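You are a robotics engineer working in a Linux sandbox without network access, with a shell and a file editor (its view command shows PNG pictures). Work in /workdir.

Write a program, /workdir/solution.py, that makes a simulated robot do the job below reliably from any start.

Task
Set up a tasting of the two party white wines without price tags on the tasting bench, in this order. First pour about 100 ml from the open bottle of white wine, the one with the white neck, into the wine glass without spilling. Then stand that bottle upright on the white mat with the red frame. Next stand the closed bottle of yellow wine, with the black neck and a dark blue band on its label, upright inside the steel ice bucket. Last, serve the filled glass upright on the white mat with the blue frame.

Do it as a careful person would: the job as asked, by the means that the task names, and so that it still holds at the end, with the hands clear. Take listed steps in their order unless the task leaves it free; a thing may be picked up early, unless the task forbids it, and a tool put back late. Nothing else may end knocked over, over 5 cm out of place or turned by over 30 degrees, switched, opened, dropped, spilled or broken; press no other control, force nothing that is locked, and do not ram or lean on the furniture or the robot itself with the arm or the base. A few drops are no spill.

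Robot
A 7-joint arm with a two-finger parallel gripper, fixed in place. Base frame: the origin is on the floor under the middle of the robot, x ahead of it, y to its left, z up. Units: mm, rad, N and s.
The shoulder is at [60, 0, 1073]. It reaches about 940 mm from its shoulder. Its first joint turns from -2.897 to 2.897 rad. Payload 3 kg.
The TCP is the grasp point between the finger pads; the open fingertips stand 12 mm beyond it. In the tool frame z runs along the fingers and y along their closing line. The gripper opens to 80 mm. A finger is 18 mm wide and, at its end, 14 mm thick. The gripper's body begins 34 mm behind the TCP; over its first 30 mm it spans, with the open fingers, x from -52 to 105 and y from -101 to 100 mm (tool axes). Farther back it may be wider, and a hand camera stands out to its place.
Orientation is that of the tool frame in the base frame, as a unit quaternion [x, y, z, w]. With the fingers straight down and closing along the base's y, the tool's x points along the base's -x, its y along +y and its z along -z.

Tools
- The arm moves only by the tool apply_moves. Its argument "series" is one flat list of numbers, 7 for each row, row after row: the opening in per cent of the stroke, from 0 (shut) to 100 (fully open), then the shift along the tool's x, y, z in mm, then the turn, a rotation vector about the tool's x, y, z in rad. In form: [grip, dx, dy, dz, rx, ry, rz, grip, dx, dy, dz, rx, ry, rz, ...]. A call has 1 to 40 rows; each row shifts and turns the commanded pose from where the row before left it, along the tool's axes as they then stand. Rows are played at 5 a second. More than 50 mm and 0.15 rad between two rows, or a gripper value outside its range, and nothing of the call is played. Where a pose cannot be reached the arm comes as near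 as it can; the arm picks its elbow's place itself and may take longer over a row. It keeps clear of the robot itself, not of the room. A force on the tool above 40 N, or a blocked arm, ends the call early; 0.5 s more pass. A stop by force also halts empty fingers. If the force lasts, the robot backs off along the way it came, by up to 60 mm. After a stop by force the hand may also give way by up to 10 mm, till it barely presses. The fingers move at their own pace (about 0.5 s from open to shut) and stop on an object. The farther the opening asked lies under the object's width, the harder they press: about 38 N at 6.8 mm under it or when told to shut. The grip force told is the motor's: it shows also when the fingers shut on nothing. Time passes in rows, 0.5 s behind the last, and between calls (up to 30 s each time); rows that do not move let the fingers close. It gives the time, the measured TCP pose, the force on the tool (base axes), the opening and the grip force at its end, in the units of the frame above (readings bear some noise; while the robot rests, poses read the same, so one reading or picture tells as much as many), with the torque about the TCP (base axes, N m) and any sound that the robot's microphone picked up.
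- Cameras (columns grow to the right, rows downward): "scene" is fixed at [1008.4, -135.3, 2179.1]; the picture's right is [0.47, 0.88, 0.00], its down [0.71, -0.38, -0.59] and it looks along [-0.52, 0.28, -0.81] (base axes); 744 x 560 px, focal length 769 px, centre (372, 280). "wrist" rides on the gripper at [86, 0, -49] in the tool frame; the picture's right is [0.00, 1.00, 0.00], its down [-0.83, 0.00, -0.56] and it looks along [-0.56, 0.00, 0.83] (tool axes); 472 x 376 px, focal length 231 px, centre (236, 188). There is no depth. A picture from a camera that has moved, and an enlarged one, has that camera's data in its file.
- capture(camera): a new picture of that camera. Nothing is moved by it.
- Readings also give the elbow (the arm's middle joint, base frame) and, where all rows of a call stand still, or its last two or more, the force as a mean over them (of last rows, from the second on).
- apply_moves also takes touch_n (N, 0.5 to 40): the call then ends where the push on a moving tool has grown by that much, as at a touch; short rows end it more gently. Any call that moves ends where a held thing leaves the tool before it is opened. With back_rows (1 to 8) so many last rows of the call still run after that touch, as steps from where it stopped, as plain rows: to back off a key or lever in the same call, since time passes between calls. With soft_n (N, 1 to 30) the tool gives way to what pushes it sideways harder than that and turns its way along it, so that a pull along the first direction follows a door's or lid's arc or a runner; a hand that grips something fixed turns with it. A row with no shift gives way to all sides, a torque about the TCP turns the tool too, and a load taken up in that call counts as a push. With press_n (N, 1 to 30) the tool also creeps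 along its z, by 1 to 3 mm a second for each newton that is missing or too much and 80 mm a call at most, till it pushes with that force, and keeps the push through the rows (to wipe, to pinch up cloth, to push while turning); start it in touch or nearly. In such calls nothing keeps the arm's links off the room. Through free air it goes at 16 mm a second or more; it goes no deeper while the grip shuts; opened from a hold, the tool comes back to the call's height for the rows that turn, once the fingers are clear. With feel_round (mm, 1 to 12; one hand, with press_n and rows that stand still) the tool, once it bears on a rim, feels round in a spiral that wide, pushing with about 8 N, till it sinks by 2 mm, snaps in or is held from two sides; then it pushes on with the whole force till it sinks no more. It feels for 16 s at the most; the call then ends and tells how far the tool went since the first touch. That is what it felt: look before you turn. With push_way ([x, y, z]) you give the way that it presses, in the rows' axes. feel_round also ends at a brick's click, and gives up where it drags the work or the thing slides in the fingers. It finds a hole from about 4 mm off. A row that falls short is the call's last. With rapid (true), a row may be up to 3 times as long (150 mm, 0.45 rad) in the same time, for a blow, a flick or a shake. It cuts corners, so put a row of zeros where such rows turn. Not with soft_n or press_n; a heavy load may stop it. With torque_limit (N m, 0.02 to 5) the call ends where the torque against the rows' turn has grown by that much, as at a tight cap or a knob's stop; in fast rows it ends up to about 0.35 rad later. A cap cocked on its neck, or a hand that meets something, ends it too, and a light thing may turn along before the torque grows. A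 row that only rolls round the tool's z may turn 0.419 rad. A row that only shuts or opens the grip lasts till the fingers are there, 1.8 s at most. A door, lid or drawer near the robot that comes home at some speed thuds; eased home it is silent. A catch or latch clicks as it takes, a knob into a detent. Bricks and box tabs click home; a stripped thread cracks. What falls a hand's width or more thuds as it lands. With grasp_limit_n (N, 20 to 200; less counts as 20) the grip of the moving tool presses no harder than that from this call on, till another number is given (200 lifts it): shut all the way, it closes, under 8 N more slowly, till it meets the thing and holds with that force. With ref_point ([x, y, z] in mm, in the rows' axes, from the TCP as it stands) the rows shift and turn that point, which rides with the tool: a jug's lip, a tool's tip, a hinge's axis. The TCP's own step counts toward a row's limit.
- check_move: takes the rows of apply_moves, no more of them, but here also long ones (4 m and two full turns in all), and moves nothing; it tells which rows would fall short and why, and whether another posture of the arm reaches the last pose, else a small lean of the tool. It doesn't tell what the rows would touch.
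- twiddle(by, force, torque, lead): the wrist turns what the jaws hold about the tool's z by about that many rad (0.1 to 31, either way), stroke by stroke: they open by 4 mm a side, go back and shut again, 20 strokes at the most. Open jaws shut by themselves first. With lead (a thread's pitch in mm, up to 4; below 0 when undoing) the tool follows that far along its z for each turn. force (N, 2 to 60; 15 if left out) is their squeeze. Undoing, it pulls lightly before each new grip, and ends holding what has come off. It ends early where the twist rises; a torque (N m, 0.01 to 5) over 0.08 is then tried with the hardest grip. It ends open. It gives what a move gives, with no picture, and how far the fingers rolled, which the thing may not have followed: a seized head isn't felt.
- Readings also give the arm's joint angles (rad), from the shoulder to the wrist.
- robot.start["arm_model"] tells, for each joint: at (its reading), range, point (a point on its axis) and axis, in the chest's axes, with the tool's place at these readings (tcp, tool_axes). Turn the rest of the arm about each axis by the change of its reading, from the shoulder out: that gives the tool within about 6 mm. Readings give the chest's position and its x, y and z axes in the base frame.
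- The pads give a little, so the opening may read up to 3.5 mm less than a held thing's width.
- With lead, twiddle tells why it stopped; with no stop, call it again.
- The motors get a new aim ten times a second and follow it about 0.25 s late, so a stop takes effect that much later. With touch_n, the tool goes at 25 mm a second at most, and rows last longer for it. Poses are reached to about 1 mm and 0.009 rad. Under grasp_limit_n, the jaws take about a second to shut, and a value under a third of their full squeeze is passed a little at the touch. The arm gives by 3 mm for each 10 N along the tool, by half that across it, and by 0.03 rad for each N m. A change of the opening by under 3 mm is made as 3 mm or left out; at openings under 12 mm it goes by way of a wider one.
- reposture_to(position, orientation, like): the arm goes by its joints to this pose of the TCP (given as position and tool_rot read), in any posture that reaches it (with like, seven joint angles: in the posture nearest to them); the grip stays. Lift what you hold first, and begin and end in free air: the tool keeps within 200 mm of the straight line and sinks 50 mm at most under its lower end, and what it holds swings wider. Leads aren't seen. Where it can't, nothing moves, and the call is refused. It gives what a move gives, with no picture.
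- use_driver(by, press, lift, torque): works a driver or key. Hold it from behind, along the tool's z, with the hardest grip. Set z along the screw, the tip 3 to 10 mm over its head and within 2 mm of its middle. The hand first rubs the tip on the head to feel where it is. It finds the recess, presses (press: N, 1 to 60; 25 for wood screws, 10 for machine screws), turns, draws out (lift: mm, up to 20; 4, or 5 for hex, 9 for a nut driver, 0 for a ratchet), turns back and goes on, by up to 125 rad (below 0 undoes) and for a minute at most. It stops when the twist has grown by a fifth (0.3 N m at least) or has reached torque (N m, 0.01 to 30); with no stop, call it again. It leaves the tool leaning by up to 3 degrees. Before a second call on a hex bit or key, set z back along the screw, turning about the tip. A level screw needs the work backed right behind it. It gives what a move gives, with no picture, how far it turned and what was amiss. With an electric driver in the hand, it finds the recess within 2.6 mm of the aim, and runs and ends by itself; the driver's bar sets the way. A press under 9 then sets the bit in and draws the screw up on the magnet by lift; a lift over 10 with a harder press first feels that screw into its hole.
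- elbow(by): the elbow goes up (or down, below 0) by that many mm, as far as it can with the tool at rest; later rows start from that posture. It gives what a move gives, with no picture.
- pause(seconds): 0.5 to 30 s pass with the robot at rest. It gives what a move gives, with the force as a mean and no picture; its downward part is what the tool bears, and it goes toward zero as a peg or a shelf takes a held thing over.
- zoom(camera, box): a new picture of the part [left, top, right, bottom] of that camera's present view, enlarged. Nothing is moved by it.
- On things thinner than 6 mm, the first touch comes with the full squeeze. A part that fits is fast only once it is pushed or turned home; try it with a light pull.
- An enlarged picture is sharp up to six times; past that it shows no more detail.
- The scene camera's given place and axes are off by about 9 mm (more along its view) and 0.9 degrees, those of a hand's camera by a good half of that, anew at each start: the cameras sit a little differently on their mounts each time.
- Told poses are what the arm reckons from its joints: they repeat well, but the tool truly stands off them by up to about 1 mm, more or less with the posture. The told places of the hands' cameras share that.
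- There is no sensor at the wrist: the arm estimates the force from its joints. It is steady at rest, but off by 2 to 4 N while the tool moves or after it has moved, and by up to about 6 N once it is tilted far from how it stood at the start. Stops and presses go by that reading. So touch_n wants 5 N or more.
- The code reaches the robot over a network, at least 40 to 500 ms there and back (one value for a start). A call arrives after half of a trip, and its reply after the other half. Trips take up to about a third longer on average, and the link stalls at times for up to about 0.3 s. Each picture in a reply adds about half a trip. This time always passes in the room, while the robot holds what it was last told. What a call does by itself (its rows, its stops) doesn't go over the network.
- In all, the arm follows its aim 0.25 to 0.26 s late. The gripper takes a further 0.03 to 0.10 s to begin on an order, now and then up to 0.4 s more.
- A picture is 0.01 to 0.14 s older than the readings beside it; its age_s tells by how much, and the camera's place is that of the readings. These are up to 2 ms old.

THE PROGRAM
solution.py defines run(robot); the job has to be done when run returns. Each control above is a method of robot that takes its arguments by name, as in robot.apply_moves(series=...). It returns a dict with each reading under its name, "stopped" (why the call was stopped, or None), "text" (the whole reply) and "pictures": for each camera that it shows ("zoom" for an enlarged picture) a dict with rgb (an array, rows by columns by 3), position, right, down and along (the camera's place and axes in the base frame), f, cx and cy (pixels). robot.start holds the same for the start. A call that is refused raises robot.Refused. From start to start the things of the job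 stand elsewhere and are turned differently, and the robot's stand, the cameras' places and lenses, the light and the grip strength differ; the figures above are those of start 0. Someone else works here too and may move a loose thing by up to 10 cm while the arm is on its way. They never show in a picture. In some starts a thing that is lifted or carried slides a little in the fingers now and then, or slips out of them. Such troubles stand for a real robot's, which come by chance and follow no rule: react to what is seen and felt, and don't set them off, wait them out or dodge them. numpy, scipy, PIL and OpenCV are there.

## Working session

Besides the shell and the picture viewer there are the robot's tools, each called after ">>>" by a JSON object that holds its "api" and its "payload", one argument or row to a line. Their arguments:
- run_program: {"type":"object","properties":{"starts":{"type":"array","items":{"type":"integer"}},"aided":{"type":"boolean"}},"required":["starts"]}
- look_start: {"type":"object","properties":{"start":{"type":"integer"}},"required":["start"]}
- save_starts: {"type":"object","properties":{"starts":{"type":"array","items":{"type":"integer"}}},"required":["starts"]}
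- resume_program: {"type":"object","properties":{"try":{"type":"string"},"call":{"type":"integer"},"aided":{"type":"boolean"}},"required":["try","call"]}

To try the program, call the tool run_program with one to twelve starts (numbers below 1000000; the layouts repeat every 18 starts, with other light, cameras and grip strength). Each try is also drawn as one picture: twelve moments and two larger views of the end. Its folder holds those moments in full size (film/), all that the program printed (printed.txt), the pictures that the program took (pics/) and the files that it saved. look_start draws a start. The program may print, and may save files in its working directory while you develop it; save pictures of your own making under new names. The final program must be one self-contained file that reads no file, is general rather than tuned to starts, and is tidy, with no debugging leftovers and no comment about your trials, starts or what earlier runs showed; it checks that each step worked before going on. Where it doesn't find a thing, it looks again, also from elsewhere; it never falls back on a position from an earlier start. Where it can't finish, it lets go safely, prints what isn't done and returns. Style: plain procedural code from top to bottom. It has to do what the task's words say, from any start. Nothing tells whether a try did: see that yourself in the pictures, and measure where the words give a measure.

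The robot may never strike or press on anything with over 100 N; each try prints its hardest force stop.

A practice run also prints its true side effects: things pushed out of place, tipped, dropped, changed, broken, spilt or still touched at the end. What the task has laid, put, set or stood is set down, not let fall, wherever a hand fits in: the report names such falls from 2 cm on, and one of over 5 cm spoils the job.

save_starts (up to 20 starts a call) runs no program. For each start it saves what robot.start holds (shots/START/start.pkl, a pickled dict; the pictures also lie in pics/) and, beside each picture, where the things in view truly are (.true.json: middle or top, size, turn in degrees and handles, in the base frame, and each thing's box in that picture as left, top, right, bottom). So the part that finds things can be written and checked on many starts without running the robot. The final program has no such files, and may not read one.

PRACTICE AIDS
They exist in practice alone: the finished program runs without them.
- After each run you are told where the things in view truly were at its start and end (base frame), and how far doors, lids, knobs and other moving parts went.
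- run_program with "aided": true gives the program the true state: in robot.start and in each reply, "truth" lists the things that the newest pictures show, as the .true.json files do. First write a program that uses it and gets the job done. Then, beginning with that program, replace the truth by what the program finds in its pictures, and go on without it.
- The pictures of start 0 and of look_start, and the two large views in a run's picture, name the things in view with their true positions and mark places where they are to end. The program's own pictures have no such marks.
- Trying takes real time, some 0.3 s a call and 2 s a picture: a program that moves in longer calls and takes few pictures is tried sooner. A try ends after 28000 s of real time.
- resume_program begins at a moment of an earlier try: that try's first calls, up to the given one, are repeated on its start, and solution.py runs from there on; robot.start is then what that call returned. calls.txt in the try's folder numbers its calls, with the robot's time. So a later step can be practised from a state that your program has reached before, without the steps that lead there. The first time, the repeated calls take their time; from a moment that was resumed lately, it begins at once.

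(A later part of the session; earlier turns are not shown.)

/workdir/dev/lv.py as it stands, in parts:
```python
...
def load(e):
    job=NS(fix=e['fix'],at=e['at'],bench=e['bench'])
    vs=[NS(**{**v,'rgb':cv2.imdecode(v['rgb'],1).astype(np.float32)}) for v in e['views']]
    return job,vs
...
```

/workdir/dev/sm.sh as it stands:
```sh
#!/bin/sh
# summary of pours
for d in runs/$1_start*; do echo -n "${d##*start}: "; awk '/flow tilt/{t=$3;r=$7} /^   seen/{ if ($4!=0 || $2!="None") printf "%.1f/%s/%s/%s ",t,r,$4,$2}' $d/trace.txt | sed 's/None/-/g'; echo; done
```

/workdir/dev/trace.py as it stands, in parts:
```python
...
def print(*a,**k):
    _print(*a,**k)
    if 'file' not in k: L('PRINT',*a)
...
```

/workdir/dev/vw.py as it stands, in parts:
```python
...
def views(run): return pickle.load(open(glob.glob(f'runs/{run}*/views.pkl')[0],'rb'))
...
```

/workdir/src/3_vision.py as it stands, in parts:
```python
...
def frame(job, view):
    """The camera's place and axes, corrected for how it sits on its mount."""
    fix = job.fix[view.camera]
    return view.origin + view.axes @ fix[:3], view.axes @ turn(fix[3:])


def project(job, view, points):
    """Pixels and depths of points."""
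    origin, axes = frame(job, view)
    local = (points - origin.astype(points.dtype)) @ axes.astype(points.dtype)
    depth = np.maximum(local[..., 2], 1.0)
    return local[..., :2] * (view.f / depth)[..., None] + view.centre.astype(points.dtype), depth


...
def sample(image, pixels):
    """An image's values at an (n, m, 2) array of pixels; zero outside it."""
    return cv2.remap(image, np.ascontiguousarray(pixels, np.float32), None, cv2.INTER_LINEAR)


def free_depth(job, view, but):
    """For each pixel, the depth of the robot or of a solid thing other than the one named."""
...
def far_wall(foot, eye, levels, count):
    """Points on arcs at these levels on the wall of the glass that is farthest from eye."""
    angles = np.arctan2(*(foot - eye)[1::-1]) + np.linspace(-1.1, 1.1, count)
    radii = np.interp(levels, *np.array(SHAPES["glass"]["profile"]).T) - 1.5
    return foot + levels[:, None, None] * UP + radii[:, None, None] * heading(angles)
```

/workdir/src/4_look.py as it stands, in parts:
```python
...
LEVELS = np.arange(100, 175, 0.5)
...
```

```bash
cd /workdir && cat src/4_look.py src/5_plan.py
```

```text
# ---------------------------------------------------------------- looking

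GOOD_MATCH = 0.42               # score of a thing's outline from which it counts as found
SURE_MATCH = 0.5                # the same for a thing that isn't where it is expected
GOOD_MAT = 0.5
LEVELS = np.arange(100, 175, 0.5)
# Where the wine's edge shows on the far wall of the glass, and what the glass then holds.
GLASS_LEVELS = (107, 112, 117, 122, 127, 132, 137, 142, 170)
GLASS_VOLUMES = (8, 17, 30, 46, 64, 84, 106, 128, 245)


def joints(job):
    return np.array(job.reading["joint angles"], float)


def tool_pose(job):
    return np.array(job.reading["position"], float), Rotation.from_quat(job.reading["tool_rot"]).as_matrix()


def capture(job, camera):
    return make_view(job, job.robot.capture(camera=camera)["pictures"][camera], camera)


def expected_view(job, camera):
    """What a camera's view would be now, for aiming: its pixels are those of the start."""
    picture = dict(job.robot.start["pictures"][camera])
    if camera == "wrist":
        place, axes = tool_pose(job)
        swing = axes @ Rotation.from_quat(job.robot.start["tool_rot"]).as_matrix().T
        picture["position"] = place + swing @ (np.array(picture["position"]) - job.robot.start["position"])
        picture.update({key: swing @ picture[key] for key in ("right", "down", "along")})
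    return make_view(job, picture, camera)


def close_ups(job, name, foot, reach, cameras=("scene", "wrist"), axis=UP):
    """Enlarged pictures of the space within reach of a thing, from the cameras that can see enough of it."""
    wide, top = np.max(SHAPES[name]["solids"], 0) if name in SHAPES else (62, 0)
    ring = heading(np.arange(12) * np.pi / 6) * (wide + reach)
    points = foot + ring + np.linspace(0, top + min(reach, 40) * 0.7, 5)[:, None, None] * axis
    views = []
    for camera in cameras:
        whole = expected_view(job, camera)
        pixels, depth = project(job, whole, points)
        if (sample(free_depth(job, whole, name), pixels) > depth).mean() > 0.12:
            size = np.array(whole.rgb.shape[1::-1])
            low, high = np.clip(pixels.min((0, 1)), 0, size), np.clip(pixels.max((0, 1)), 0, size)
            share = np.clip(((high - low) / size).max(), 1 / 6, 1)
            low = np.clip((low + high - share * size) / 2, 0, (1 - share) * size)
            box = [int(round(value)) for value in (*low, *(low + share * size))]
            views.append(make_view(job, job.robot.zoom(camera=camera, box=box)["pictures"]["zoom"], camera))
    return views


def peak(places, scores):
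    """The middle of the best-scoring places."""
    weights = np.maximum(scores - 0.9 * scores.max(), 0) * (np.linalg.norm(places - places[scores.argmax()], axis=1) < 4)
    return weights @ places / weights.sum() if weights.any() else places[scores.argmax()]


def judge(job, name, foot):
    """Look closely at a thing said to stand at foot: its score (None if hidden) and its refined foot."""
    views = close_ups(job, name, foot, 20)
    if not views:
        return None, foot
    if name in MATS:
        score, better, _ = find_mat(job, views, name, foot, 10)
        rim = foot + heading(np.arange(16) * np.pi / 8)[None] * 45
        seen = max((sample(free_depth(job, view, name), project(job, view, rim)[0]) > project(job, view, rim)[1]).mean()
                   for view in views)
        return (score * GOOD_MATCH / GOOD_MAT if seen > 0.5 else None), better
    for span, step, tolerance in ((10, 2, 1.5), (3, 0.5, 0.5)):
        feet = grid(foot, span, step)
        total, seen = match(job, views, name, feet, tolerance)
        scores = total / np.maximum(seen, 0.5)
        foot = peak(feet, scores)
    return (scores.max() if seen.mean() > 0.4 else None), foot


def candidates(job, views, name, middle, span):
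    """The few likeliest places for a thing within span of middle."""
    if name in MATS:
        return [find_mat(job, views, name, middle, span)[1]]
    feet = grid(middle, span, 5)
    feet = feet[(polar(feet)[0] > 250) & (polar(feet)[0] < 950)]
    for other, foot in job.at.items():
        if other in SHAPES and other != name and {name, other} != {"bucket", "closed bottle"}:
            feet = feet[np.linalg.norm(feet - foot, axis=1) > 30 + SHAPES[other]["solids"][0][0] * 0.8]
    total, seen = match(job, views, name, feet, 2.0)
    scores, found = total / (seen + 1), []
    for _ in range(3):
        found.append(feet[scores.argmax()])
        scores[np.linalg.norm(feet - found[-1], axis=1) < 25] = -1
    return found


def search(job, views, name, middle, span, least=GOOD_MATCH):
    """Note the thing's place if one of the likeliest places in the views stands a close look."""
    for foot in candidates(job, views, name, middle, span) if views else []:
        score, foot = judge(job, name, foot)
        if score is not None and score > least:
            job.at[name] = foot
            return True
    return False


def recheck(job, name):
    """Bring a thing's place up to date. True if it was seen, None if its place is hidden, False if it is gone."""
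    score, foot = judge(job, name, job.at[name])
    if score is not None and score > GOOD_MATCH:
        job.at[name] = foot
        return True
    if search(job, close_ups(job, name, job.at[name], 115), name, job.at[name], 125, SURE_MATCH):
        return True
    return None if score is None else False


def loose_things(job):
    """The things and mats that are neither held nor done with."""
    return [name for name in job.at if name not in job.settled and (job.load is None or name != job.load.name)]


def changed(job, goal):
    """Look at the goal and the loose things again: whether one of them has been moved.

    One that can't be found from here stops the step, unless that was a false alarm before.
    """
    moved = False
    for name in loose_things(job):
        if name in SHAPES or name == goal:
            before = job.at[name]
            if recheck(job, name) is False and name not in job.doubted:
                job.doubted.append(name)
                raise Trouble(f"the {name} is not where it was")
            moved |= np.linalg.norm(job.at[name] - before) > 8
    return moved


def measure_load(job):
    """See how far the load has slid and leant in the fingers. False if the scene camera can't tell."""
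    load, grasp, (place, axes) = job.load, job.load.grasp, tool_pose(job)
    views = close_ups(job, load.name, place + axes @ load.foot - 25 * axes @ load.axis, 40, ["scene"], axes @ load.axis)
    best = np.array([25.0, 0.0, 0.0, 0.0])
    for spans, steps, tolerance in (((31, 3, 0, grasp.lean), (2, 3, 1, 1), 1.5),
                                    ((2, 1.5, 1.5, min(grasp.lean, 1)), (1, 1.5, 1.5, 0.25), 0.6)):
        ticks = [np.arange(-span, span + step / 2, step) for span, step in zip(spans, steps)]
        trials = best + np.stack(np.meshgrid(*ticks), -1).reshape(-1, 4)
        slide, depth, aside, lean = trials.T
        stances = attitude(np.column_stack([0 * lean, grasp.pitch + np.radians(lean), 0 * lean]))
        feet = np.column_stack([0 * aside, aside, grasp.depth + depth]) - (grasp.height + slide)[:, None] * stances[:, 2]
        total, seen = match(job, views, load.name, place + feet @ axes.T, tolerance, stances @ axes.T)
        scores = total / np.maximum(seen, 0.5)
        k = (scores - 0.004 * (depth ** 2 + lean ** 2)).argmax()
        best = trials[k]
    if scores[k] < SURE_MATCH or seen[k] < 0.4:
        return False
    load.foot, load.axis = feet[k] * [1, 0, 1], stances[k, 2]
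    return True


def wall_colours(job):
    """The colours on the far wall of the glass, a row for each of LEVELS; not a number where it is hidden."""
    foot = job.at["glass"]
    for view in close_ups(job, "glass", foot, 12, ["scene"]):
        pixels, depth = project(job, view, far_wall(foot, frame(job, view)[0], LEVELS, 60))
        colours = sample(cv2.GaussianBlur(np.log(view.rgb + 15), (0, 0), 0.0004 * view.f), pixels)
        return np.where((sample(free_depth(job, view, "glass"), pixels) > depth)[..., None], colours, np.nan)
    return np.full((len(LEVELS), 60, 3), np.nan)


def wine_seen(job, before):
    """The wine in the glass, from the level up to which its wall looks otherwise than before; None if none shows."""
    change = wall_colours(job) - before
    visible = np.isfinite(change[..., 0])
    change = np.nan_to_num(change)
    shade = change.mean(-1)
    strength = np.clip((np.linalg.norm(change - shade[..., None], axis=-1) + abs(shade) / 4) / 0.12, 0, 1)
    rows = strength.sum(1) / np.maximum(visible.sum(1), 1)
    steps = np.correlate(rows, np.repeat([1, 0, -1], [12, 1, 12]) / 12, "valid")
    k = steps.argmax()
    if steps[k] < 0.25 or visible[k:].sum(1)[:45].min() < 15:
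        return None
    return np.interp(LEVELS[k + 12], GLASS_LEVELS, GLASS_VOLUMES)

# ---------------------------------------------------------------- planning

# Grasps: the height on the thing, how far beyond the TCP its axis stands, the fingers' pitch, the width
# between them, their opening on the way in and out, and the degrees that the thing may come to lean in them.
BODY = SimpleNamespace(height=115, depth=5, pitch=0.0, width=72, opening=80, lean=9)
NECK = SimpleNamespace(height=243, depth=0, pitch=0.35, width=29, opening=64, lean=0)
STEM = SimpleNamespace(height=67, depth=5, pitch=0.0, width=7, opening=48, lean=0)
STAND_OFF = 85                  # from a grasp back to where the fingers are clear of the thing
CARRY_HEIGHTS = (100, 230, 325)  # of a carried thing's foot over the bench; the last clears all things
OFFSETS = np.radians(np.arange(-120, 121, 7.5))  # of the fingers' azimuth from the line out from the shoulder
POUR_TILTS = np.radians([66, 82, 100])
TIGHT = 5.0                     # cost from which a route leaves little room
LIMIT = 1e3                     # cost of a route that can't be taken


def gaps(job, q, width, load, target):
    """For rows of joint angles: the room left to each obstacle, and how far low parts stray into the clutter."""
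    middles, radii, parts = robot_balls(job.arm, q, width, load)
    radii = radii + 12 * (parts == "arm")
    under = middles[..., 2] - radii - job.bench
    room = [under[:, parts != "load"].min(1) + 8,
            (np.linalg.norm(middles[..., :2] - MAST[:2], axis=-1) - radii - MAST[2]).min(1) + 8,
            (polar(middles)[0] - radii)[:, parts != "arm"].min(1) - 130]
    for name, foot in job.at.items():
        if name in SHAPES and (load is None or name != load.name):
            counted = {"hand": name != target or load is not None, "load": name != target, "arm": True}
            wide, top = np.array(SHAPES[name]["solids"]).T[:, :, None, None]
            across = np.linalg.norm(middles[..., :2] - foot[:2], axis=-1) - wide
            above = middles[..., 2] - foot[2] - top
            apart = np.hypot(np.maximum(across, 0), np.maximum(above, 0)) + np.minimum(np.maximum(across, above), 0)
            room.append((apart - radii)[..., [counted[part] for part in parts]].min((0, 2)))
    stray = np.clip((85 - under) / 30, 0, 1) * (polar(middles)[0] + radii - 700)
    return np.stack(room, 1), stray[:, parts != "load"].max(1)


def follow(job, q, route, width, load=None, target=None):
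    """Take the arm's model along a batch of routes: the joint angles at their ends, and their costs."""
    room, stray, play, worst = np.inf, 0.0, np.inf, 0.0
    for start, end in zip(route, route[1:]):
        span = abs(end - start).reshape(-1, 6).max(0)
        count = int(max(span[:3].max() / 40, span[3:].max() / 0.2)) + 1
        for share in np.arange(1, count + 1) / count:
            pose = np.broadcast_to(start + (end - start) * share, (len(q), 6))
            q, miss = solve(job.arm, q, pose[:, :3], attitude(pose[:, 3:]), 3)
            here, astray = gaps(job, q, width, load, target)
            room, stray, worst = np.minimum(room, here), np.maximum(stray, astray), np.maximum(worst, miss)
            play = np.minimum(play, np.minimum(q - job.arm.range[:, 0], job.arm.range[:, 1] - q).min(1))
            play = np.minimum(play, np.minimum(q[:, 3] - 0.55, abs(q[:, 5]) / 2))
    cost = 4 * np.exp(-np.maximum(room, -30) / 10).sum(1) + 2 * np.exp(-play / 0.12) + stray / 150
    return q, cost + LIMIT * ((room.min(1) < 2) | (worst > 0.004))


def cheapest(routes, cost, **others):
    """The cheapest of a batch of routes, with its cost and its entries of the other arrays."""
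    best = cost.argmin()
    return SimpleNamespace(route=[np.broadcast_to(pose, (len(cost), 6))[best] for pose in routes], cost=cost[best],
                           **{key: values[best] for key, values in others.items()})


def backed(pose, by=STAND_OFF):
    """Grasp pose(s) drawn level back until the fingers are clear."""
    return pose - np.concatenate([by * heading(pose[..., 3]), np.zeros_like(pose[..., 3:])], -1)


def way_up(job, pose):
    """From pose(s) straight up over all things, then to a perch, away from the mast, for changing the posture."""
    bearing = polar(pose)[1]
    offset = (pose[..., 3] - bearing + np.pi) % (2 * np.pi) - np.pi
    swing = np.minimum(bearing, 1.0) - bearing
    perch = at_height(pose, job.bench + 510)
    perch[..., :2] = SHOULDER + 570 * heading(bearing + swing)[..., :2]
    perch[..., 3] += swing + np.sign(offset) * 0.9 - offset
    return [at_height(pose, job.bench + 400), perch]


def held(name, grasp):
    """A thing as a load: its foot and axis in the tool frame when it is taken as planned."""
    axis = attitude([0, grasp.pitch, 0]).T @ UP
    return SimpleNamespace(name=name, grasp=grasp, axis=axis, foot=grasp.depth * UP - grasp.height * axis)


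def plan_pick(job, load, side, swivel):
    """The best way down to a thing, with the fingers turned to one side; its route starts at the perch."""
    bearing = polar(job.at[load.name])[1]
    hold = poses(job.at[load.name], bearing + OFFSETS[OFFSETS * side > 0], load.grasp.pitch, tip=load.foot)
    seed = [bearing - 0.4 * side - swivel, 0.4, swivel, 1.8, 1.6 * side, 1.5, 0.65 * side]
    q, _ = solve(job.arm, np.tile(seed, (len(hold), 1)), hold[:, :3], attitude(hold[:, 3:]), 20)
    route = [hold, backed(hold), *way_up(job, backed(hold))]
    top, first = follow(job, q, route[:2], load.grasp.opening, target=load.name)
    top, second = follow(job, top, route[1:], load.grasp.opening)
    return cheapest(route[::-1], first + second, q=q, entry=top)


def carry_options(job, pose, load, goal):
    """Azimuths to arrive with at goal, each with a TCP height to carry the load at."""
    azimuths = polar(goal)[1] + OFFSETS
    azimuths += np.round((pose[3] - azimuths) / (2 * np.pi)) * 2 * np.pi
    heights = job.bench + np.array(CARRY_HEIGHTS) - (attitude([0, pose[4], 0]) @ load.foot)[2]
    return [values.ravel() for values in np.meshgrid(azimuths[abs(azimuths - pose[3]) < 2.6], heights)]


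def way_across(pose, ends, heights):
    """From pose straight up to each of the heights, and across to over each of the ends."""
    return [pose, at_height(np.tile(pose, (len(ends), 1)), heights), at_height(ends, heights)]


def over_glass(job, load, azimuth, tilt):
    """Pose(s) that hold the open bottle's lip over the glass at this tilt, whose sign is the way it rolls."""
    side = np.sign(tilt)
    over = 205 + 15 + 2 * np.maximum(0, 82 - np.degrees(abs(tilt)))
    point = job.at["glass"] + np.multiply.outer(over, UP) + heading(azimuth + side * np.pi / 2) * 10
    pose = poses(point, azimuth, 0.0, tilt, tip=load.foot + 293 * load.axis)
    pose[..., :3] -= attitude(pose[..., 3:])[..., 1] * 11 * np.asarray(side)[..., None]
    return pose


def hidden_share(job, q, load):
    """For rows of joint angles: how much of the wine's level the robot and its load hide from the scene camera."""
    middles, radii, _ = robot_balls(job.arm, q, load.grasp.width, load)
    lines = far_wall(job.at["glass"], job.eye, np.array([115.0, 150.0]), 5).reshape(-1, 3) - job.eye
    length = np.linalg.norm(lines, axis=1)
    along = (middles - job.eye) @ (lines / length[:, None]).T
    outside = ((middles - job.eye) ** 2).sum(-1) - (radii + 3) ** 2
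    return ((along < length) & (along ** 2 > outside[..., None])).any(1).mean(1)


def plan_pour(job, q, pose, load):
    """The best way from pose to the glass; its route ends with the bottle upright beside the glass."""
    azimuths, heights = np.tile(carry_options(job, pose, load, job.at["glass"]), 2)
    sides = np.repeat([-1, 1], len(heights) // 2)
    tilted = [over_glass(job, load, azimuths, sides * tilt) for tilt in POUR_TILTS]
    route = way_across(pose, tilted[0] * [1, 1, 1, 1, 1, 0], heights)
    q, first = follow(job, np.tile(q, (len(heights), 1)), route, load.grasp.width, load)
    pouring, second = follow(job, q, [route[-1], *tilted[:2]], load.grasp.width, load)
    second = np.maximum(second, follow(job, pouring, tilted[1:], load.grasp.width, load)[1])
    cost = first + second + 4 * hidden_share(job, pouring, load) ** 2 + (heights.max() - heights) / 150
    return cheapest(route, cost, q=q, side=sides)


def upright_pitch(load):
    """The fingers' pitch that holds the load upright."""
    return np.arctan2(-load.axis[2], load.axis[0])


def plan_place(job, q, pose, load, spot, into=None):
    """The best way from pose to set the load down on spot and to leave; its route ends where it stands."""
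    azimuths, heights = carry_options(job, pose, load, spot)
    down = poses(spot, azimuths, upright_pitch(load), tip=load.foot)
    route = [*way_across(pose, down, heights), down]
    q, across = follow(job, np.tile(q, (len(heights), 1)), route[:-1], load.grasp.width, load)
    q, lower = follow(job, q, route[-2:], load.grasp.width, load, into)
    after = SimpleNamespace(**{**vars(job), "at": {**job.at, load.name: spot}})
    clear, back = follow(after, q, [down, backed(down)], load.grasp.opening, target=load.name)
    _, rise = follow(after, clear, [backed(down), *way_up(job, backed(down))], load.grasp.opening)
    return cheapest(route, across + lower + back + rise + (heights.max() - heights) / 150, q=q)


def plan_step(job, load, spot, into=None, pour=False):
    """The way to pick a thing that makes the pick, the pouring if any, and the setting down cheapest."""
    picks = [plan_pick(job, load, side, swivel) for side in (-1, 1) for swivel in (0.0, 0.6, -0.6)]
    picks.sort(key=lambda pick: pick.cost)
    best = picks[0]
    for pick in picks:
        pick.total, last = pick.cost, pick
        if pick is best or pick.cost < min(best.total - 1, LIMIT):
            if pour:
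                last = plan_pour(job, last.q, last.route[-1], load)
                pick.total += last.cost
            cost = plan_place(job, last.q, last.route[-1], load, spot, into).cost
            pick.total += min(cost, TIGHT) if pour else cost
            best = min(best, pick, key=lambda plan: plan.total)
    return best
```

```bash
cd /workdir && cat dev/trace.py; dev/sm.sh 019; cat dev/lv.py
```

```text
# ======== dev instrumentation
INJECT=0
import time as _t, pickle as _pk, traceback as _tb
np.set_printoptions(precision=1,suppress=True,linewidth=200)
_LOG=open('trace.txt','w'); _D={'truth':{}, 'n':0,'views':[],'pour':[],'rt':{}}
def L(*a): print(*a,file=_LOG,flush=True)
def _names(things):
    out={}
    for t in things or []:
        c=np.array(t.get('centre',t.get('top')),float); n=t['name']
        if n=='white wine bottle':
            prev=_D['truth']; h=t['size'][2]
            n='open bottle' if h<294.5 else 'closed bottle'
        elif n=='wine glass': n='glass'
        elif n=='ice bucket': n='bucket'; c[2]=934
        elif n=='beer mat':
            job=_D.get('job'); 
            if job is None or 'red mat' not in job.at: continue
            n=min(MATS,key=lambda m:np.linalg.norm(_D['truth'].get(m,(job.at[m],))[0][:2]-c[:2]))
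        out[n]=(c,t.get('tilt',0),t.get('foot_top_z'))
    return out
class _Rob:
    def __init__(s,r): s._r=r; s.start=r.start; s.Refused=r.Refused; _D['truth'].update(_names(r.start.get('truth')))
    def __getattr__(s,k):
        f=getattr(s._r,k)
        def g(**kw):
            _D['n']+=1
            t0=_t.time()
            try: r=f(**kw); x=_D['rt'].setdefault(k+kw.get('camera',''),[0,0]); x[0]+=1; x[1]+=round(_t.time()-t0,2)
            except s.Refused as e: L('#',_D['n'],k,'REFUSED',e); raise
            job=_D.get('job')
            if 'position' in r:
                extra=[l for l in r['text'].split('\n') if not l.startswith(('time_s','position','tool_rot','wrist_force','ft_t','width','grip_f','joint','elbow','chest','mean f'))]
                L('#',_D['n'],k[:5],len(kw.get('series',[]))//7,'t',r['time_s'],r['position'],'F',r.get('mean force',r['wrist_force']),'T',r['ft_torque'],'w',r['width'],r['grip_force'],'q',r['joint angles'] if k!='pause' else '',extra or '')
            for n,(c,tilt,fz) in _names(r.get('truth')).items():
                old=_D['truth'].get(n)
                if job is not None and job.load is not None and job.load.name==n:
                    if 'position' in r:
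                        R=Rotation.from_quat(r['tool_rot']).as_matrix(); loc=R.T@(c-r['position'])
                        if np.linalg.norm(loc-_D.get('loc',0))>1.8: L('   INHAND',n,loc,'tilt',tilt); _D['loc']=loc
                elif old is not None and (np.linalg.norm(c-old[0])>1.5 or abs(tilt-old[1])>1): L('   MOVED',n,old[0],'->',c,'tilt',tilt,'at call',_D['n'])
                _D['truth'][n]=(c,tilt,fz)
            return r
        return g
def _wrap(name,after):
    f=globals()[name]
    def g(job,*a,**k):
        _D['job']=job; t=_t.time(); n0=_D['n']
        if after is None: L('>>',name,[x for x in a if isinstance(x,str)],'call',_D['n'])
        r=f(job,*a,**k)
        if after: after(job,a,r)
        return r
    globals()[name]=g
def _err(n,foot):
    t=_D['truth'].get(n); return (foot[:2]-t[0][:2]) if t else ''
_cu=close_ups
def close_ups(job,name,foot,reach,*a):
    v=_cu(job,name,foot,reach,*a); _D['last']=v
    _D['views'].append(dict(n=_D['n'],name=name,foot=foot,reach=reach,at=dict(job.at),truth=dict(_D['truth']),fix=job.fix,bench=job.bench,reading={k:x for k,x in job.reading.items() if k not in('pictures','truth')},load=job.load and vars(job.load).copy(),
        views=[{**vars(x),'rgb':cv2.imencode('.jpg',x.rgb.astype(np.uint8),[1,96])[1]} for x in v]))
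    return v
_wrap('judge',lambda job,a,r:L('   judge',a[0],'call',_D['n'],''.join(v.camera[0] for v in _D['last']),None if r[0] is None else '%.2f'%r[0],r[1],'err',_err(a[0],r[1])))
_wrap('calibrate',lambda job,a,r:L('   calib %.2f'%r,len(a[0]),'bench %.1f'%job.bench,job.fix['wrist']*np.repeat([1,1000],3),job.fix['scene']*np.repeat([1,1000],3)))
_wrap('choose',lambda job,a,r:L('   choose',a[0].name,a[1],'total %.1f'%r[0].total,'rel %.0f'%np.degrees(r[0].route[-1][3]-polar(job.at[a[0].name])[1]),'spot',r[1]))
_wrap('measure_load',lambda job,a,r:L('   load',job.load.name,r,job.load.foot,'lean %.1f'%np.degrees(upright_pitch(job.load)-job.load.grasp.pitch),'mid',job.load.foot+{'o':146.5,'c':148,'g':102.5}[job.load.name[0]]*job.load.axis,'true',_D.get('loc'),'call',_D['n']))
_wrap('weigh_flow',lambda job,a,r:L('   flow tilt %.2f poured %.1f rate %.2f t %.1f'%(np.degrees(job.pose[5]),job.poured,r,job.reading['time_s'])))
_wrap('wine_seen',lambda job,a,r:L('   seen',r and '%.1f'%r,'weighed %.1f'%job.poured,'call',_D['n']))
_wrap('recheck',lambda job,a,r:r is True or L('   RECHECK',a[0],r))
_print=print
def print(*a,**k):
    _print(*a,**k)
    if 'file' not in k: L('PRINT',*a)
for _n in ('survey','pick','put','pour','touch_down','withdraw','find_again','bring','free_hand','park'): _wrap(_n,None)
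if INJECT:
    def _shift(job,name):
        for _ in range(50):
            p=job.at[name]+heading(_D['rng'].uniform(0,6.28))*_D['rng'].uniform(50,100)
            if all(np.linalg.norm(p-f)>(100 if 'bucket' not in (n,name) else 160) for n,f in job.at.items() if n!=name) and 380<polar(p)[0]<760:
                L('INJECT',name,job.at[name],'->',p); job.at[name]=p; return
    def _inj(fname,what):
        f=globals()[fname]
        def g(job,*a,**k):
            rng=_D.setdefault('rng',np.random.default_rng(int(job.robot.start['pictures']['scene']['rgb'].sum())))
            n=what(job,a); key=(fname,n)
            if n and key not in _D:
                _D[key]=1
                if rng.random()<.35: _shift(job,n)
                elif fname!='take' and rng.random()<.12 and job.pose[2]<job.bench+job.load.grasp.height+10 and job.load.name!='glass':
                    L('INJECT drop'); l=job.load; job.load=None; set_fingers(job,l.grasp.opening); move(job,backed(job.pose,60),pace=14); move(job,at_height(job.pose,job.bench+325)); move(job,backed(job.pose,-60),pace=14); job.load=l; set_fingers(job,0.)
            return f(job,*a,**k)
        globals()[fname]=g
    _inj('take',lambda job,a:a[0]); _inj('put',lambda job,a:a and a[0]); _inj('pour',lambda job,a:'glass')
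STEPS=tuple((w,globals()[f.__name__],*a) for w,f,*a in STEPS)
_run=run
def run(robot):
    t=_t.time()
    try: _run(_Rob(robot))
    except Exception: L(_tb.format_exc()); print(_tb.format_exc()[-300:])
    job=_D['job']; L('poured %.0f'%job.poured,'real %.0fs'%(_t.time()-t))
    L('real',{k:(v[0],round(v[1])) for k,v in _D['rt'].items()},'cpu %.0f'%_t.process_time())
    _pk.dump(_D['views'],open('views.pkl','wb'))
54: -85.0/3.33/23.0/12.5 -86.0/7.19/61.4/58.6 -86.3/-0.07/58.1/72.0 -86.9/2.62/89.8/95.0 
55: 85.0/0.98/0.0/8.0 86.0/7.46/55.0/49.6 86.5/4.14/76.1/76.0 86.7/1.09/83.0/86.2 86.8/0.83/91.4/92.8 86.9/2.17/106.7/117.0 
56: -80.7/3.95/27.3/23.5 -81.9/3.42/46.4/46.0 -82.9/6.01/85.7/88.4 
59: -79.3/2.48/18.7/16.1 -80.7/4.88/52.2/44.4 -81.7/3.67/71.5/74.0 -81.9/1.91/87.4/92.8 -81.9/0.37/95.0/99.4 
61: 75.0/1.54/0.0/201.1 77.5/0.09/0.0/207.4 85.0/3.93/30.5/27.4 86.0/7.83/71.2/72.0 86.0/3.35/88.1/86.2 86.0/1.99/95.5/97.2 
68: 79.3/0.61/0.0/8.0 80.7/2.77/26.5/33.2 81.9/4.44/62.5/56.8 82.5/3.08/77.4/74.0 82.8/4.43/107.2/108.2 
70: 77.5/3.92/27.0/20.9 79.3/4.67/46.1/46.0 80.4/2.80/61.1/66.0 81.0/3.92/87.2/88.4 81.0/1.78/96.6/97.2 
71: 83.0/4.67/34.2/26.1 84.0/3.97/50.3/60.4 84.5/3.75/88.2/92.8 
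import sys,pickle,cv2,numpy as np,glob
sys.path.insert(0,'dev'); from vw import *
from types import SimpleNamespace as NS
exec(''.join(open(f).read() for f in sorted(glob.glob('src/[1-6]_*.py'))))
def load(e):
    job=NS(fix=e['fix'],at=e['at'],bench=e['bench'])
    vs=[NS(**{**v,'rgb':cv2.imdecode(v['rgb'],1).astype(np.float32)}) for v in e['views']]
    return job,vs
def side(run):
    V=views(run)
    c=[e for e in V if e['name']=='glass' and e['reach']==20 and e['reading']['position'][2]<1010 and e['load'] is None and any(v['camera']=='wrist' for v in e['views'])]
    return c
if __name__=='__main__':
    ims=[]
    for run in sys.argv[1:]:
        e=side(run)[0]; job,vs=load(e); v=vs[-1]
        foot=e['foot']
        for span,step,tol in ((10,2,1.5),(3,.5,.5)):
            feet=grid(foot,span,step); t,s=match(job,[v],'glass',feet,tol); foot=peak(feet,t/np.maximum(s,.5))
        # unwrap: image of plane through the axis facing camera
        o,_=frame(job,v); a=np.arctan2(*(o-foot)[1::-1])
        h,r=np.array(SHAPES['glass']['profile']).T
        z=np.arange(160,80,-.2); ang=np.linspace(-1.25,1.25,400)
        P=foot+z[:,None,None]*UP+(np.interp(z,h,r)-1.2)[:,None,None]*heading(a+ang)[None]
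        im=np.clip(sample(v.rgb,project(job,v,P)[0])*1.5,0,255).astype(np.uint8).copy()
        for k in range(90,160,10):
            y=int((160-k)/.2); cv2.line(im,(0,y),(25,y),(255,255,0)); cv2.line(im,(190,y),(210,y),(255,255,0)); cv2.putText(im,str(k),(28,y+4),0,.4,(255,255,0))
        cv2.putText(im,run,(150,15),0,.5,(0,255,255)); ims.append(im)
    while len(ims)%4 and len(ims)>4: ims.append(im*0)
    cv2.imwrite('pics/a.png',np.vstack([np.hstack(ims[i:i+4]) for i in range(0,len(ims),4)])[...,::-1])
    z=np.arange(88,170,.5)
    for w in (1.0,1.5,2.0):
        V=np.cumsum(np.pi*np.maximum(np.interp(z,h,r)-w,0)**2*.5)/1000; print(w,{k:round(float(np.interp(k,z,V))) for k in (120,125,130,135,140,145)})
```

```bash
cd /workdir && python dev/lv.py 019_start54 019_start55 019_start56 019_start59 019_start61 019_start68 019_start70 019_start71; grep -h -E "INJECT|RECHECK|MOVED|PRINT" runs/019_start*/trace.txt | cut -c1-170 | head -70
```

```text
1.0 {120: 56, 125: 75, 130: 96, 135: 119, 140: 142, 145: 165}
1.5 {120: 53, 125: 72, 130: 93, 135: 115, 140: 137, 145: 160}
2.0 {120: 51, 125: 69, 130: 89, 135: 111, 140: 133, 145: 155}
   RECHECK glass None
INJECT glass [384.3 478.5 930. ] -> [425.8 548.1 930. ]
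   RECHECK blue mat None
   RECHECK blue mat None
PRINT Done: about 99 ml poured, both bottles and the glass in their places.
INJECT bucket [614.8 336.2 930.1] -> [653.9 291.8 930.1]
INJECT glass [327.7 353.8 930.1] -> [264.4 364.8 930.1]
PRINT Done: about 120 ml poured, both bottles and the glass in their places.
   RECHECK glass None
   RECHECK bucket None
   RECHECK bucket None
   RECHECK glass None
   MOVED open bottle [ 131.  621. 1077.] -> [ 133.  621. 1076.] tilt 0 at call 155
   RECHECK closed bottle None
   RECHECK closed bottle None
   RECHECK glass None
INJECT bucket [521.7 386.2 930. ] -> [454.6 382.9 930. ]
   RECHECK blue mat None
   RECHECK blue mat None
   RECHECK blue mat None
   RECHECK blue mat None
PRINT Done: about 97 ml poured, both bottles and the glass in their places.
INJECT glass [383.9 553.1 930. ] -> [328.4 528.4 930. ]
INJECT red mat [403.4 711.9 930. ] -> [458.9 632.  930. ]
PRINT Setback: no room to set the open bottle down.
   MOVED open bottle [ 231.  592. 1077.] -> [ 229.  591. 1076.] tilt 0 at call 163
   MOVED open bottle [ 403.  711. 1079.] -> [ 404.  709. 1078.] tilt 0 at call 246
INJECT closed bottle [537.  195.1 930. ] -> [545.5 110.2 930. ]
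INJECT glass [383.4 552.9 930. ] -> [327.8 604.9 930. ]
INJECT blue mat [444.9 442.8 930. ] -> [469.4 346.4 930. ]
PRINT Done: about 100 ml poured, both bottles and the glass in their places.
INJECT red mat [212.6 644.2 930. ] -> [282.4 637.1 930. ]
INJECT closed bottle [396.9 167.3 930. ] -> [409.8 220.7 930. ]
   RECHECK glass None
   MOVED closed bottle [ 535.  330. 1083.] -> [ 538.  330. 1082.] tilt 0 at call 244
INJECT glass [424.2 434.9 930. ] -> [426.6 520.6 930. ]
INJECT blue mat [314.  389.9 930. ] -> [347.5 295.8 930. ]
PRINT Done: about 100 ml poured, both bottles and the glass in their places.
   MOVED open bottle [ 115.  594. 1077.] -> [ 112.  594. 1076.] tilt 0 at call 152
INJECT red mat [295.4 715.3 929.9] -> [310.6 659.4 929.9]
PRINT Setback: the open bottle slipped out of the fingers.
INJECT closed bottle [563.5 192.2 929.9] -> [580.4 123.2 929.9]
INJECT bucket [611.3 426.2 929.9] -> [699.1 395.3 929.9]
INJECT glass [189.4 482.  929.9] -> [139.1 494.8 929.9]
PRINT Done: about 115 ml poured, both bottles and the glass in their places.
INJECT closed bottle [492.  240.6 929.8] -> [496.9 175.  929.8]
   RECHECK glass None
   MOVED closed bottle [ 604.  400. 1083.] -> [ 607.  401. 1082.] tilt 0 at call 213
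INJECT blue mat [355.5 294.7 929.8] -> [419.2 325.5 929.8]
PRINT Done: about 100 ml poured, both bottles and the glass in their places.
   MOVED open bottle [ 176.  713. 1077.] -> [ 173.  714. 1076.] tilt 0 at call 155
   RECHECK glass None
INJECT red mat [298.6 667.6 930.1] -> [255.5 637.7 930.1]
   MOVED open bottle [ 297.  669. 1079.] -> [ 296.  667. 1078.] tilt 0 at call 219
INJECT closed bottle [337.2 215.  930.1] -> [296.2 304.1 930.1]
INJECT bucket [490.6 370.  930.1] -> [535.4 448.  930.1]
PRINT Done: about 98 ml poured, both bottles and the glass in their places.
```

View /workdir/pics/a.png

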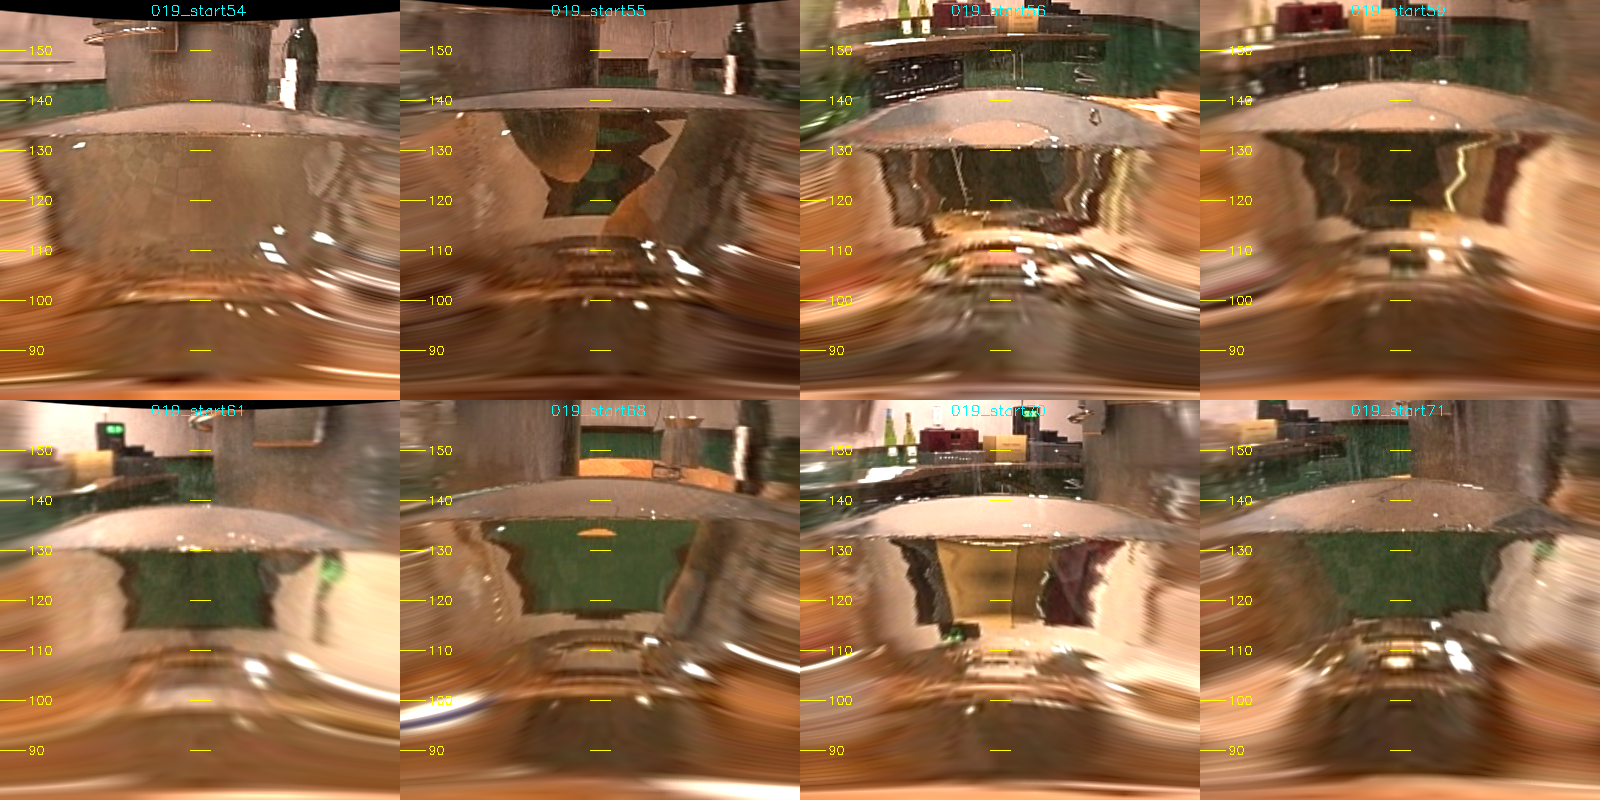

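```bash
cd /workdir && awk '/flow tilt 85.0/{p=1} p{print} /seen 117/{c=1} c&&/apply/{n++; if(n>1) exit}' runs/019_start55/trace.txt | cut -c1-200 | head -90
```

```text
   flow tilt 85.02 poured 0.0 rate 0.98 t 147.1
   seen 8.0 weighed 0.0 call 134
# 135 apply 1 t 148.5 [346.9, 544.0, 1148.0] F [-1.7, 5.2, -8.8] T [0.11, -0.21, -0.22] w 70.5 39.4 q [0.988, 0.239, 0.478, 1.997, -1.653, 1.646, 0.572] 
# 136 pause 0 t 149.7 [346.9, 544.3, 1148.2] F [-1.82, 5.16, -8.6] T [0.11, -0.23, -0.23] w 70.5 39.4 q  
# 137 pause 0 t 150.9 [347.0, 544.2, 1148.3] F [-1.82, 5.15, -8.48] T [0.11, -0.23, -0.2] w 70.2 39.7 q  
# 138 pause 0 t 152.2 [347.0, 544.2, 1148.3] F [-1.81, 5.14, -8.39] T [0.11, -0.23, -0.21] w 70.2 39.9 q  
# 139 pause 0 t 153.4 [347.0, 544.2, 1148.3] F [-1.82, 5.13, -8.33] T [0.11, -0.22, -0.2] w 70.2 39.7 q  
   flow tilt 86.02 poured 8.0 rate 7.46 t 153.4
   seen 49.6 weighed 55.0 call 140
# 141 apply 1 t 154.9 [346.9, 544.3, 1149.6] F [-2.0, 5.1, -8.3] T [0.08, -0.26, -0.24] w 70.2 39.0 q [0.988, 0.234, 0.476, 2.004, -1.662, 1.639, 0.574] 
# 142 pause 0 t 156.1 [346.9, 544.3, 1149.5] F [-2.02, 5.23, -8.2] T [0.08, -0.26, -0.22] w 70.2 39.2 q  
# 143 pause 0 t 157.3 [346.9, 544.3, 1149.5] F [-2.01, 5.23, -8.14] T [0.08, -0.23, -0.22] w 70.2 39.6 q  
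# 144 pause 0 t 158.6 [346.9, 544.3, 1149.5] F [-2.0, 5.24, -8.09] T [0.08, -0.23, -0.24] w 70.2 39.3 q  
# 145 pause 0 t 159.8 [346.9, 544.3, 1149.5] F [-1.98, 5.23, -8.05] T [0.07, -0.24, -0.24] w 70.2 40.2 q  
   flow tilt 86.48 poured 49.6 rate 4.14 t 159.8
   seen 76.0 weighed 76.1 call 146
# 147 apply 1 t 161.3 [346.8, 542.9, 1151.2] F [-2.0, 5.3, -7.9] T [0.07, -0.26, -0.14] w 70.2 39.2 q [0.986, 0.232, 0.478, 1.998, -1.649, 1.642, 0.574] 
# 148 pause 0 t 162.5 [346.8, 543.0, 1151.0] F [-2.02, 5.33, -7.73] T [0.07, -0.24, -0.16] w 70.2 39.5 q  
# 149 pause 0 t 163.8 [346.8, 543.0, 1151.0] F [-2.01, 5.32, -7.71] T [0.06, -0.24, -0.16] w 70.2 39.7 q  
# 150 pause 0 t 165.0 [346.8, 543.0, 1151.0] F [-2.01, 5.33, -7.7] T [0.07, -0.24, -0.14] w 70.2 39.9 q  
# 151 pause 0 t 166.2 [346.8, 543.0, 1151.0] F [-2.02, 5.33, -7.69] T [0.07, -0.25, -0.15] w 70.2 39.5 q  
   flow tilt 86.65 poured 76.0 rate 1.09 t 166.2
   seen 86.2 weighed 83.0 call 152
# 153 apply 1 t 167.6 [347.0, 544.1, 1150.4] F [-1.8, 4.6, -7.0] T [0.08, -0.02, -0.2] w 70.2 39.5 q [0.988, 0.236, 0.478, 1.995, -1.651, 1.642, 0.574] 
# 154 pause 0 t 168.8 [347.1, 544.1, 1150.6] F [-1.68, 4.78, -6.91] T [0.08, -0.01, -0.21] w 70.2 39.9 q  
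# 155 pause 0 t 170.0 [347.1, 544.0, 1150.6] F [-1.69, 4.78, -6.89] T [0.08, -0.01, -0.22] w 70.2 39.0 q  
# 156 pause 0 t 171.3 [347.1, 544.1, 1150.6] F [-1.69, 4.79, -6.88] T [0.08, -0.01, -0.21] w 70.2 39.4 q  
# 157 pause 0 t 172.5 [347.1, 544.0, 1150.6] F [-1.7, 4.79, -6.88] T [0.09, -0.01, -0.22] w 70.2 39.2 q  
   flow tilt 86.85 poured 86.2 rate 0.83 t 172.5
   seen 92.8 weighed 91.4 call 158
# 159 apply 1 t 173.9 [346.5, 543.6, 1151.5] F [-1.9, 5.0, -6.3] T [0.09, 0.04, -0.19] w 70.2 39.7 q [0.988, 0.234, 0.478, 1.997, -1.649, 1.642, 0.583] 
# 160 pause 0 t 175.2 [346.5, 543.9, 1151.7] F [-1.7, 5.16, -6.57] T [0.07, -0.01, -0.16] w 70.2 39.3 q  
# 161 pause 0 t 176.4 [346.5, 543.9, 1151.8] F [-1.69, 5.11, -6.59] T [0.06, -0.01, -0.15] w 70.2 39.4 q  
# 162 pause 0 t 177.7 [346.5, 543.9, 1151.8] F [-1.69, 5.12, -6.54] T [0.06, -0.02, -0.17] w 70.2 39.7 q  
# 163 pause 0 t 178.9 [346.5, 543.9, 1151.8] F [-1.69, 5.1, -6.5] T [0.06, -0.01, -0.16] w 70.2 39.9 q  
   flow tilt 86.94 poured 92.8 rate 2.17 t 178.9
   seen 117.0 weighed 106.7 call 164
# 165 apply 4 t 180.9 [346.4, 538.4, 1124.5] F [-0.4, 5.7, -7.5] T [-0.19, -0.22, -0.26] w 70.2 39.4 q [0.991, 0.258, 0.475, 2.028, -1.653, 1.646, 0.372] 
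# 166 pause 0 t 183.2 [346.3, 538.4, 1124.2] F [-0.27, 5.53, -7.43] T [-0.18, -0.17, -0.31] w 70.2 39.5 q  
# 167 apply 26 t 189.3 [345.7, 531.5, 1370.6] F [-0.9, 5.8, -6.3] T [0.17, -0.04, -0.49] w 70.2 39.6 q [0.948, 0.01, 0.48, 1.772, -1.578, 1.56, -1.363] 
```

```bash
cd /workdir && cat dev/lv3.py dev/lv4.py dev/vw.py; grep -h "   seen" runs/01[89]_start*/trace.txt | awk '{ if ($2!="None") { d=$2-$4; if (d>15||d<-15) print } }'
```

```text
import sys; sys.path.insert(0,'dev'); from lv import *
def unwrap(job,v,foot,z=np.arange(100,150,.25)):
    P,_=far_wall(foot,frame(job,v)[0],z,100); px,d=project(job,v,P)
    return sample(v.rgb,px),sample(free_depth(job,v,'glass'),px)>d
def pours(run): return [e for e in views(run) if e['name']=='glass' and e['reach']==12 and e['views']]
if __name__=='__main__':
    rows=[]
    for run in sys.argv[1:]:
        E=pours(run); E=E[:1]+E[-9:]; ims=[]
        for e in E:
            job,vs=load(e); im,vis=unwrap(job,vs[0],e['foot']); im[~vis]*=.5
            im=cv2.resize(np.clip(im[::-1]*1.3,0,255).astype(np.uint8),(150,200)); cv2.putText(im,run[9:]+':%d'%e['n'],(2,12),0,.4,(0,255,255)); ims.append(im)
        rows.append(np.hstack(ims+[im*0]*(10-len(ims))))
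    cv2.imwrite('pics/a.png',np.vstack(rows)[...,::-1])
import sys; sys.path.insert(0,'dev'); from lv3 import *
Z=np.arange(100,170,.5)
def wall(job,v,foot):
    P,_=far_wall(foot,frame(job,v)[0],Z,60); px,d=project(job,v,P)
    im=sample(cv2.GaussianBlur(np.log(v.rgb+15),(0,0),.0004*v.f),px); im[sample(free_depth(job,v,'glass'),px)<d]=np.nan
    return im
def level(im,ref):
    d=im-ref; ok=np.isfinite(d[...,0]); d=np.nan_to_num(d)
    lum=d.mean(-1,keepdims=True); ch=np.linalg.norm(d-lum,axis=-1)
    D=np.clip((ch+.25*abs(lum[...,0]))/.12,0,1)
    row=(D*ok).sum(1)/np.maximum(ok.sum(1),1)
    k=np.r_[np.ones(12),0,-np.ones(12)]/12
    s=np.correlate(row,k,'valid'); i=s.argmax()
    return Z[12:-12][i],s[i],row[i+24:].mean() if i+24<len(row) else 0
if __name__=='__main__':
  for d in sorted(glob.glob(f'runs/{sys.argv[1]}_start*')):
    run=d[5:]; E=pours(run); out=''
    for i,e in enumerate(E):
        job,vs=load(e); im=wall(job,vs[0],e['foot'])
        if i==0: ref=im; continue
        z,s,ab=level(im,ref); out+=' %.1f/%d'%(z,s*100) if s>.2 else ' (%d)'%(s*100)
    print(run[9:],out)
# usage: vw.py run out cols cellw  name:call[,call] ...   (montage of logged close-ups)
import sys,pickle,cv2,numpy as np,glob
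def views(run): return pickle.load(open(glob.glob(f'runs/{run}*/views.pkl')[0],'rb'))
def mont(ims,out,cols,w):
    ims=[cv2.resize(i,(w,int(w*0.76)),interpolation=cv2.INTER_AREA) for i in ims]
    while len(ims)%cols: ims.append(ims[0]*0)
    cv2.imwrite(out,np.vstack([np.hstack(ims[i:i+cols]) for i in range(0,len(ims),cols)])[...,::-1])
if __name__=='__main__':
    V=views(sys.argv[1]); calls=[int(c) for c in sys.argv[5:]]
    mont([cv2.imdecode(v['rgb'],1) for c in calls for e in V if e['n']==c and e['views'] for v in e['views']],sys.argv[2],int(sys.argv[3]),int(sys.argv[4]))
   seen 82.2 weighed 99.9 call 129
   seen 80.0 weighed 58.6 call 145
   seen 50.1 weighed 66.4 call 120
   seen 95.0 weighed 72.6 call 133
   seen 26.4 weighed 44.4 call 125
   seen 113.3 weighed 95.7 call 153
   seen 201.1 weighed 0.0 call 92
   seen 207.4 weighed 0.0 call 98
```

```bash
cd /workdir && cat > dev/lv5.py <<'E'
import sys; sys.path.insert(0,'dev'); from lv import *
def pours(run): return [e for e in views(run) if e['name']=='glass' and e['reach']==12 and e['views']]
def wall(job,v,foot):
    px,d=project(job,v,far_wall(foot,frame(job,v)[0],LEVELS,60))
    im=sample(cv2.GaussianBlur(np.log(v.rgb+15),(0,0),.0004*v.f),px); im[sample(free_depth(job,v,'glass'),px)<d]=np.nan
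    return im
def rows_of(change):
    visible = np.isfinite(change[..., 0]); change = np.nan_to_num(change); shade = change.mean(-1)
    strength = np.clip((np.linalg.norm(change - shade[..., None], axis=-1) + abs(shade) / 4) / 0.12, 0, 1)
    return strength.sum(1) / np.maximum(visible.sum(1), 1), visible
if __name__=='__main__':
  for d in sorted(sum([glob.glob(f'runs/{a}_start*') for a in sys.argv[1:]],[])):
    run=d[5:]; out=''
    for i,e in enumerate(pours(run)):
        job,vs=load(e); im=wall(job,vs[0],e['foot'])
        if i==0: ref=im; continue
        rows,vis=rows_of(im-ref)
        steps = np.correlate(rows, np.repeat([1, 0, -1], [12, 1, 12]) / 12, "valid"); k=steps.argmax()
        ok=not(steps[k] < 0.25 or vis[k:].sum(1)[:45].min() < 15)
        if steps[k]>.2: out+=' %s%.0f:%d/%d/%d'%('' if ok else '!',LEVELS[k+12],steps[k]*100,rows[:k+12].mean()*100,rows[k+13:].mean()*100)
    print(run[9:],out)
E
python dev/lv5.py 018 019; python dev/vw.py 019_start61 pics/a.png 3 500 $(grep "   seen" runs/019_start61/trace.txt | awk '{print $NF}' | tail -9)
```

```text
39  106:39/63/22 116:70/91/25 126:50/92/31 128:51/94/29 130:54/93/26 132:58/93/28 134:62/93/28 136:61/93/28
40  106:35/73/33 116:53/95/36 125:63/93/39 133:58/93/42 136:51/92/43 138:48/93/41 140:45/93/44
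42  106:42/58/17 116:64/85/17 128:61/88/19 131:59/88/19 136:53/88/18
44  106:68/94/25 119:65/98/30 122:60/98/28 132:57/95/32 136:64/96/29
45  106:71/96/27 118:56/97/27 132:68/97/26 136:67/98/24
46  106:57/83/12 120:70/95/15 124:81/97/13 134:66/95/16
47  106:28/81/32 122:52/95/31 130:53/96/31 138:53/95/30
48  108:63/91/24 121:48/82/28 132:45/78/24 135:58/78/24
49  106:53/64/16 114:79/96/15 124:75/94/20 132:65/92/22 134:62/93/21 136:61/92/20 136:61/96/21
50  109:75/94/17 116:70/93/19 126:49/92/20 134:52/89/19 136:56/90/19 138:56/90/18 139:60/91/18
51  110:58/94/28 119:68/94/31 128:65/94/32 132:62/93/33 134:61/93/34 137:60/93/35
53  108:72/93/25 120:44/94/29 130:63/94/26 132:63/92/24
54  110:80/96/10 126:84/98/15 129:80/97/15 134:67/97/15
55  106:48/80/23 123:53/92/27 130:50/91/23 132:48/91/24 134:57/91/23 139:58/91/24
56  114:67/80/17 122:65/83/20 134:68/84/20
59  112:62/97/25 122:63/92/25 130:70/89/27 134:69/88/28 136:70/87/28
61  !156:23/33/25 160:28/42/31 160:25/44/34 116:29/51/56 129:48/73/58 132:43/75/58 135:38/77/60
68  106:55/79/20 118:58/82/22 126:41/75/22 130:41/77/23 138:43/77/26
70  114:53/98/28 122:50/95/27 128:50/93/27 133:45/91/29 135:47/89/29
71  116:80/97/20 126:69/93/23 134:60/91/28
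```

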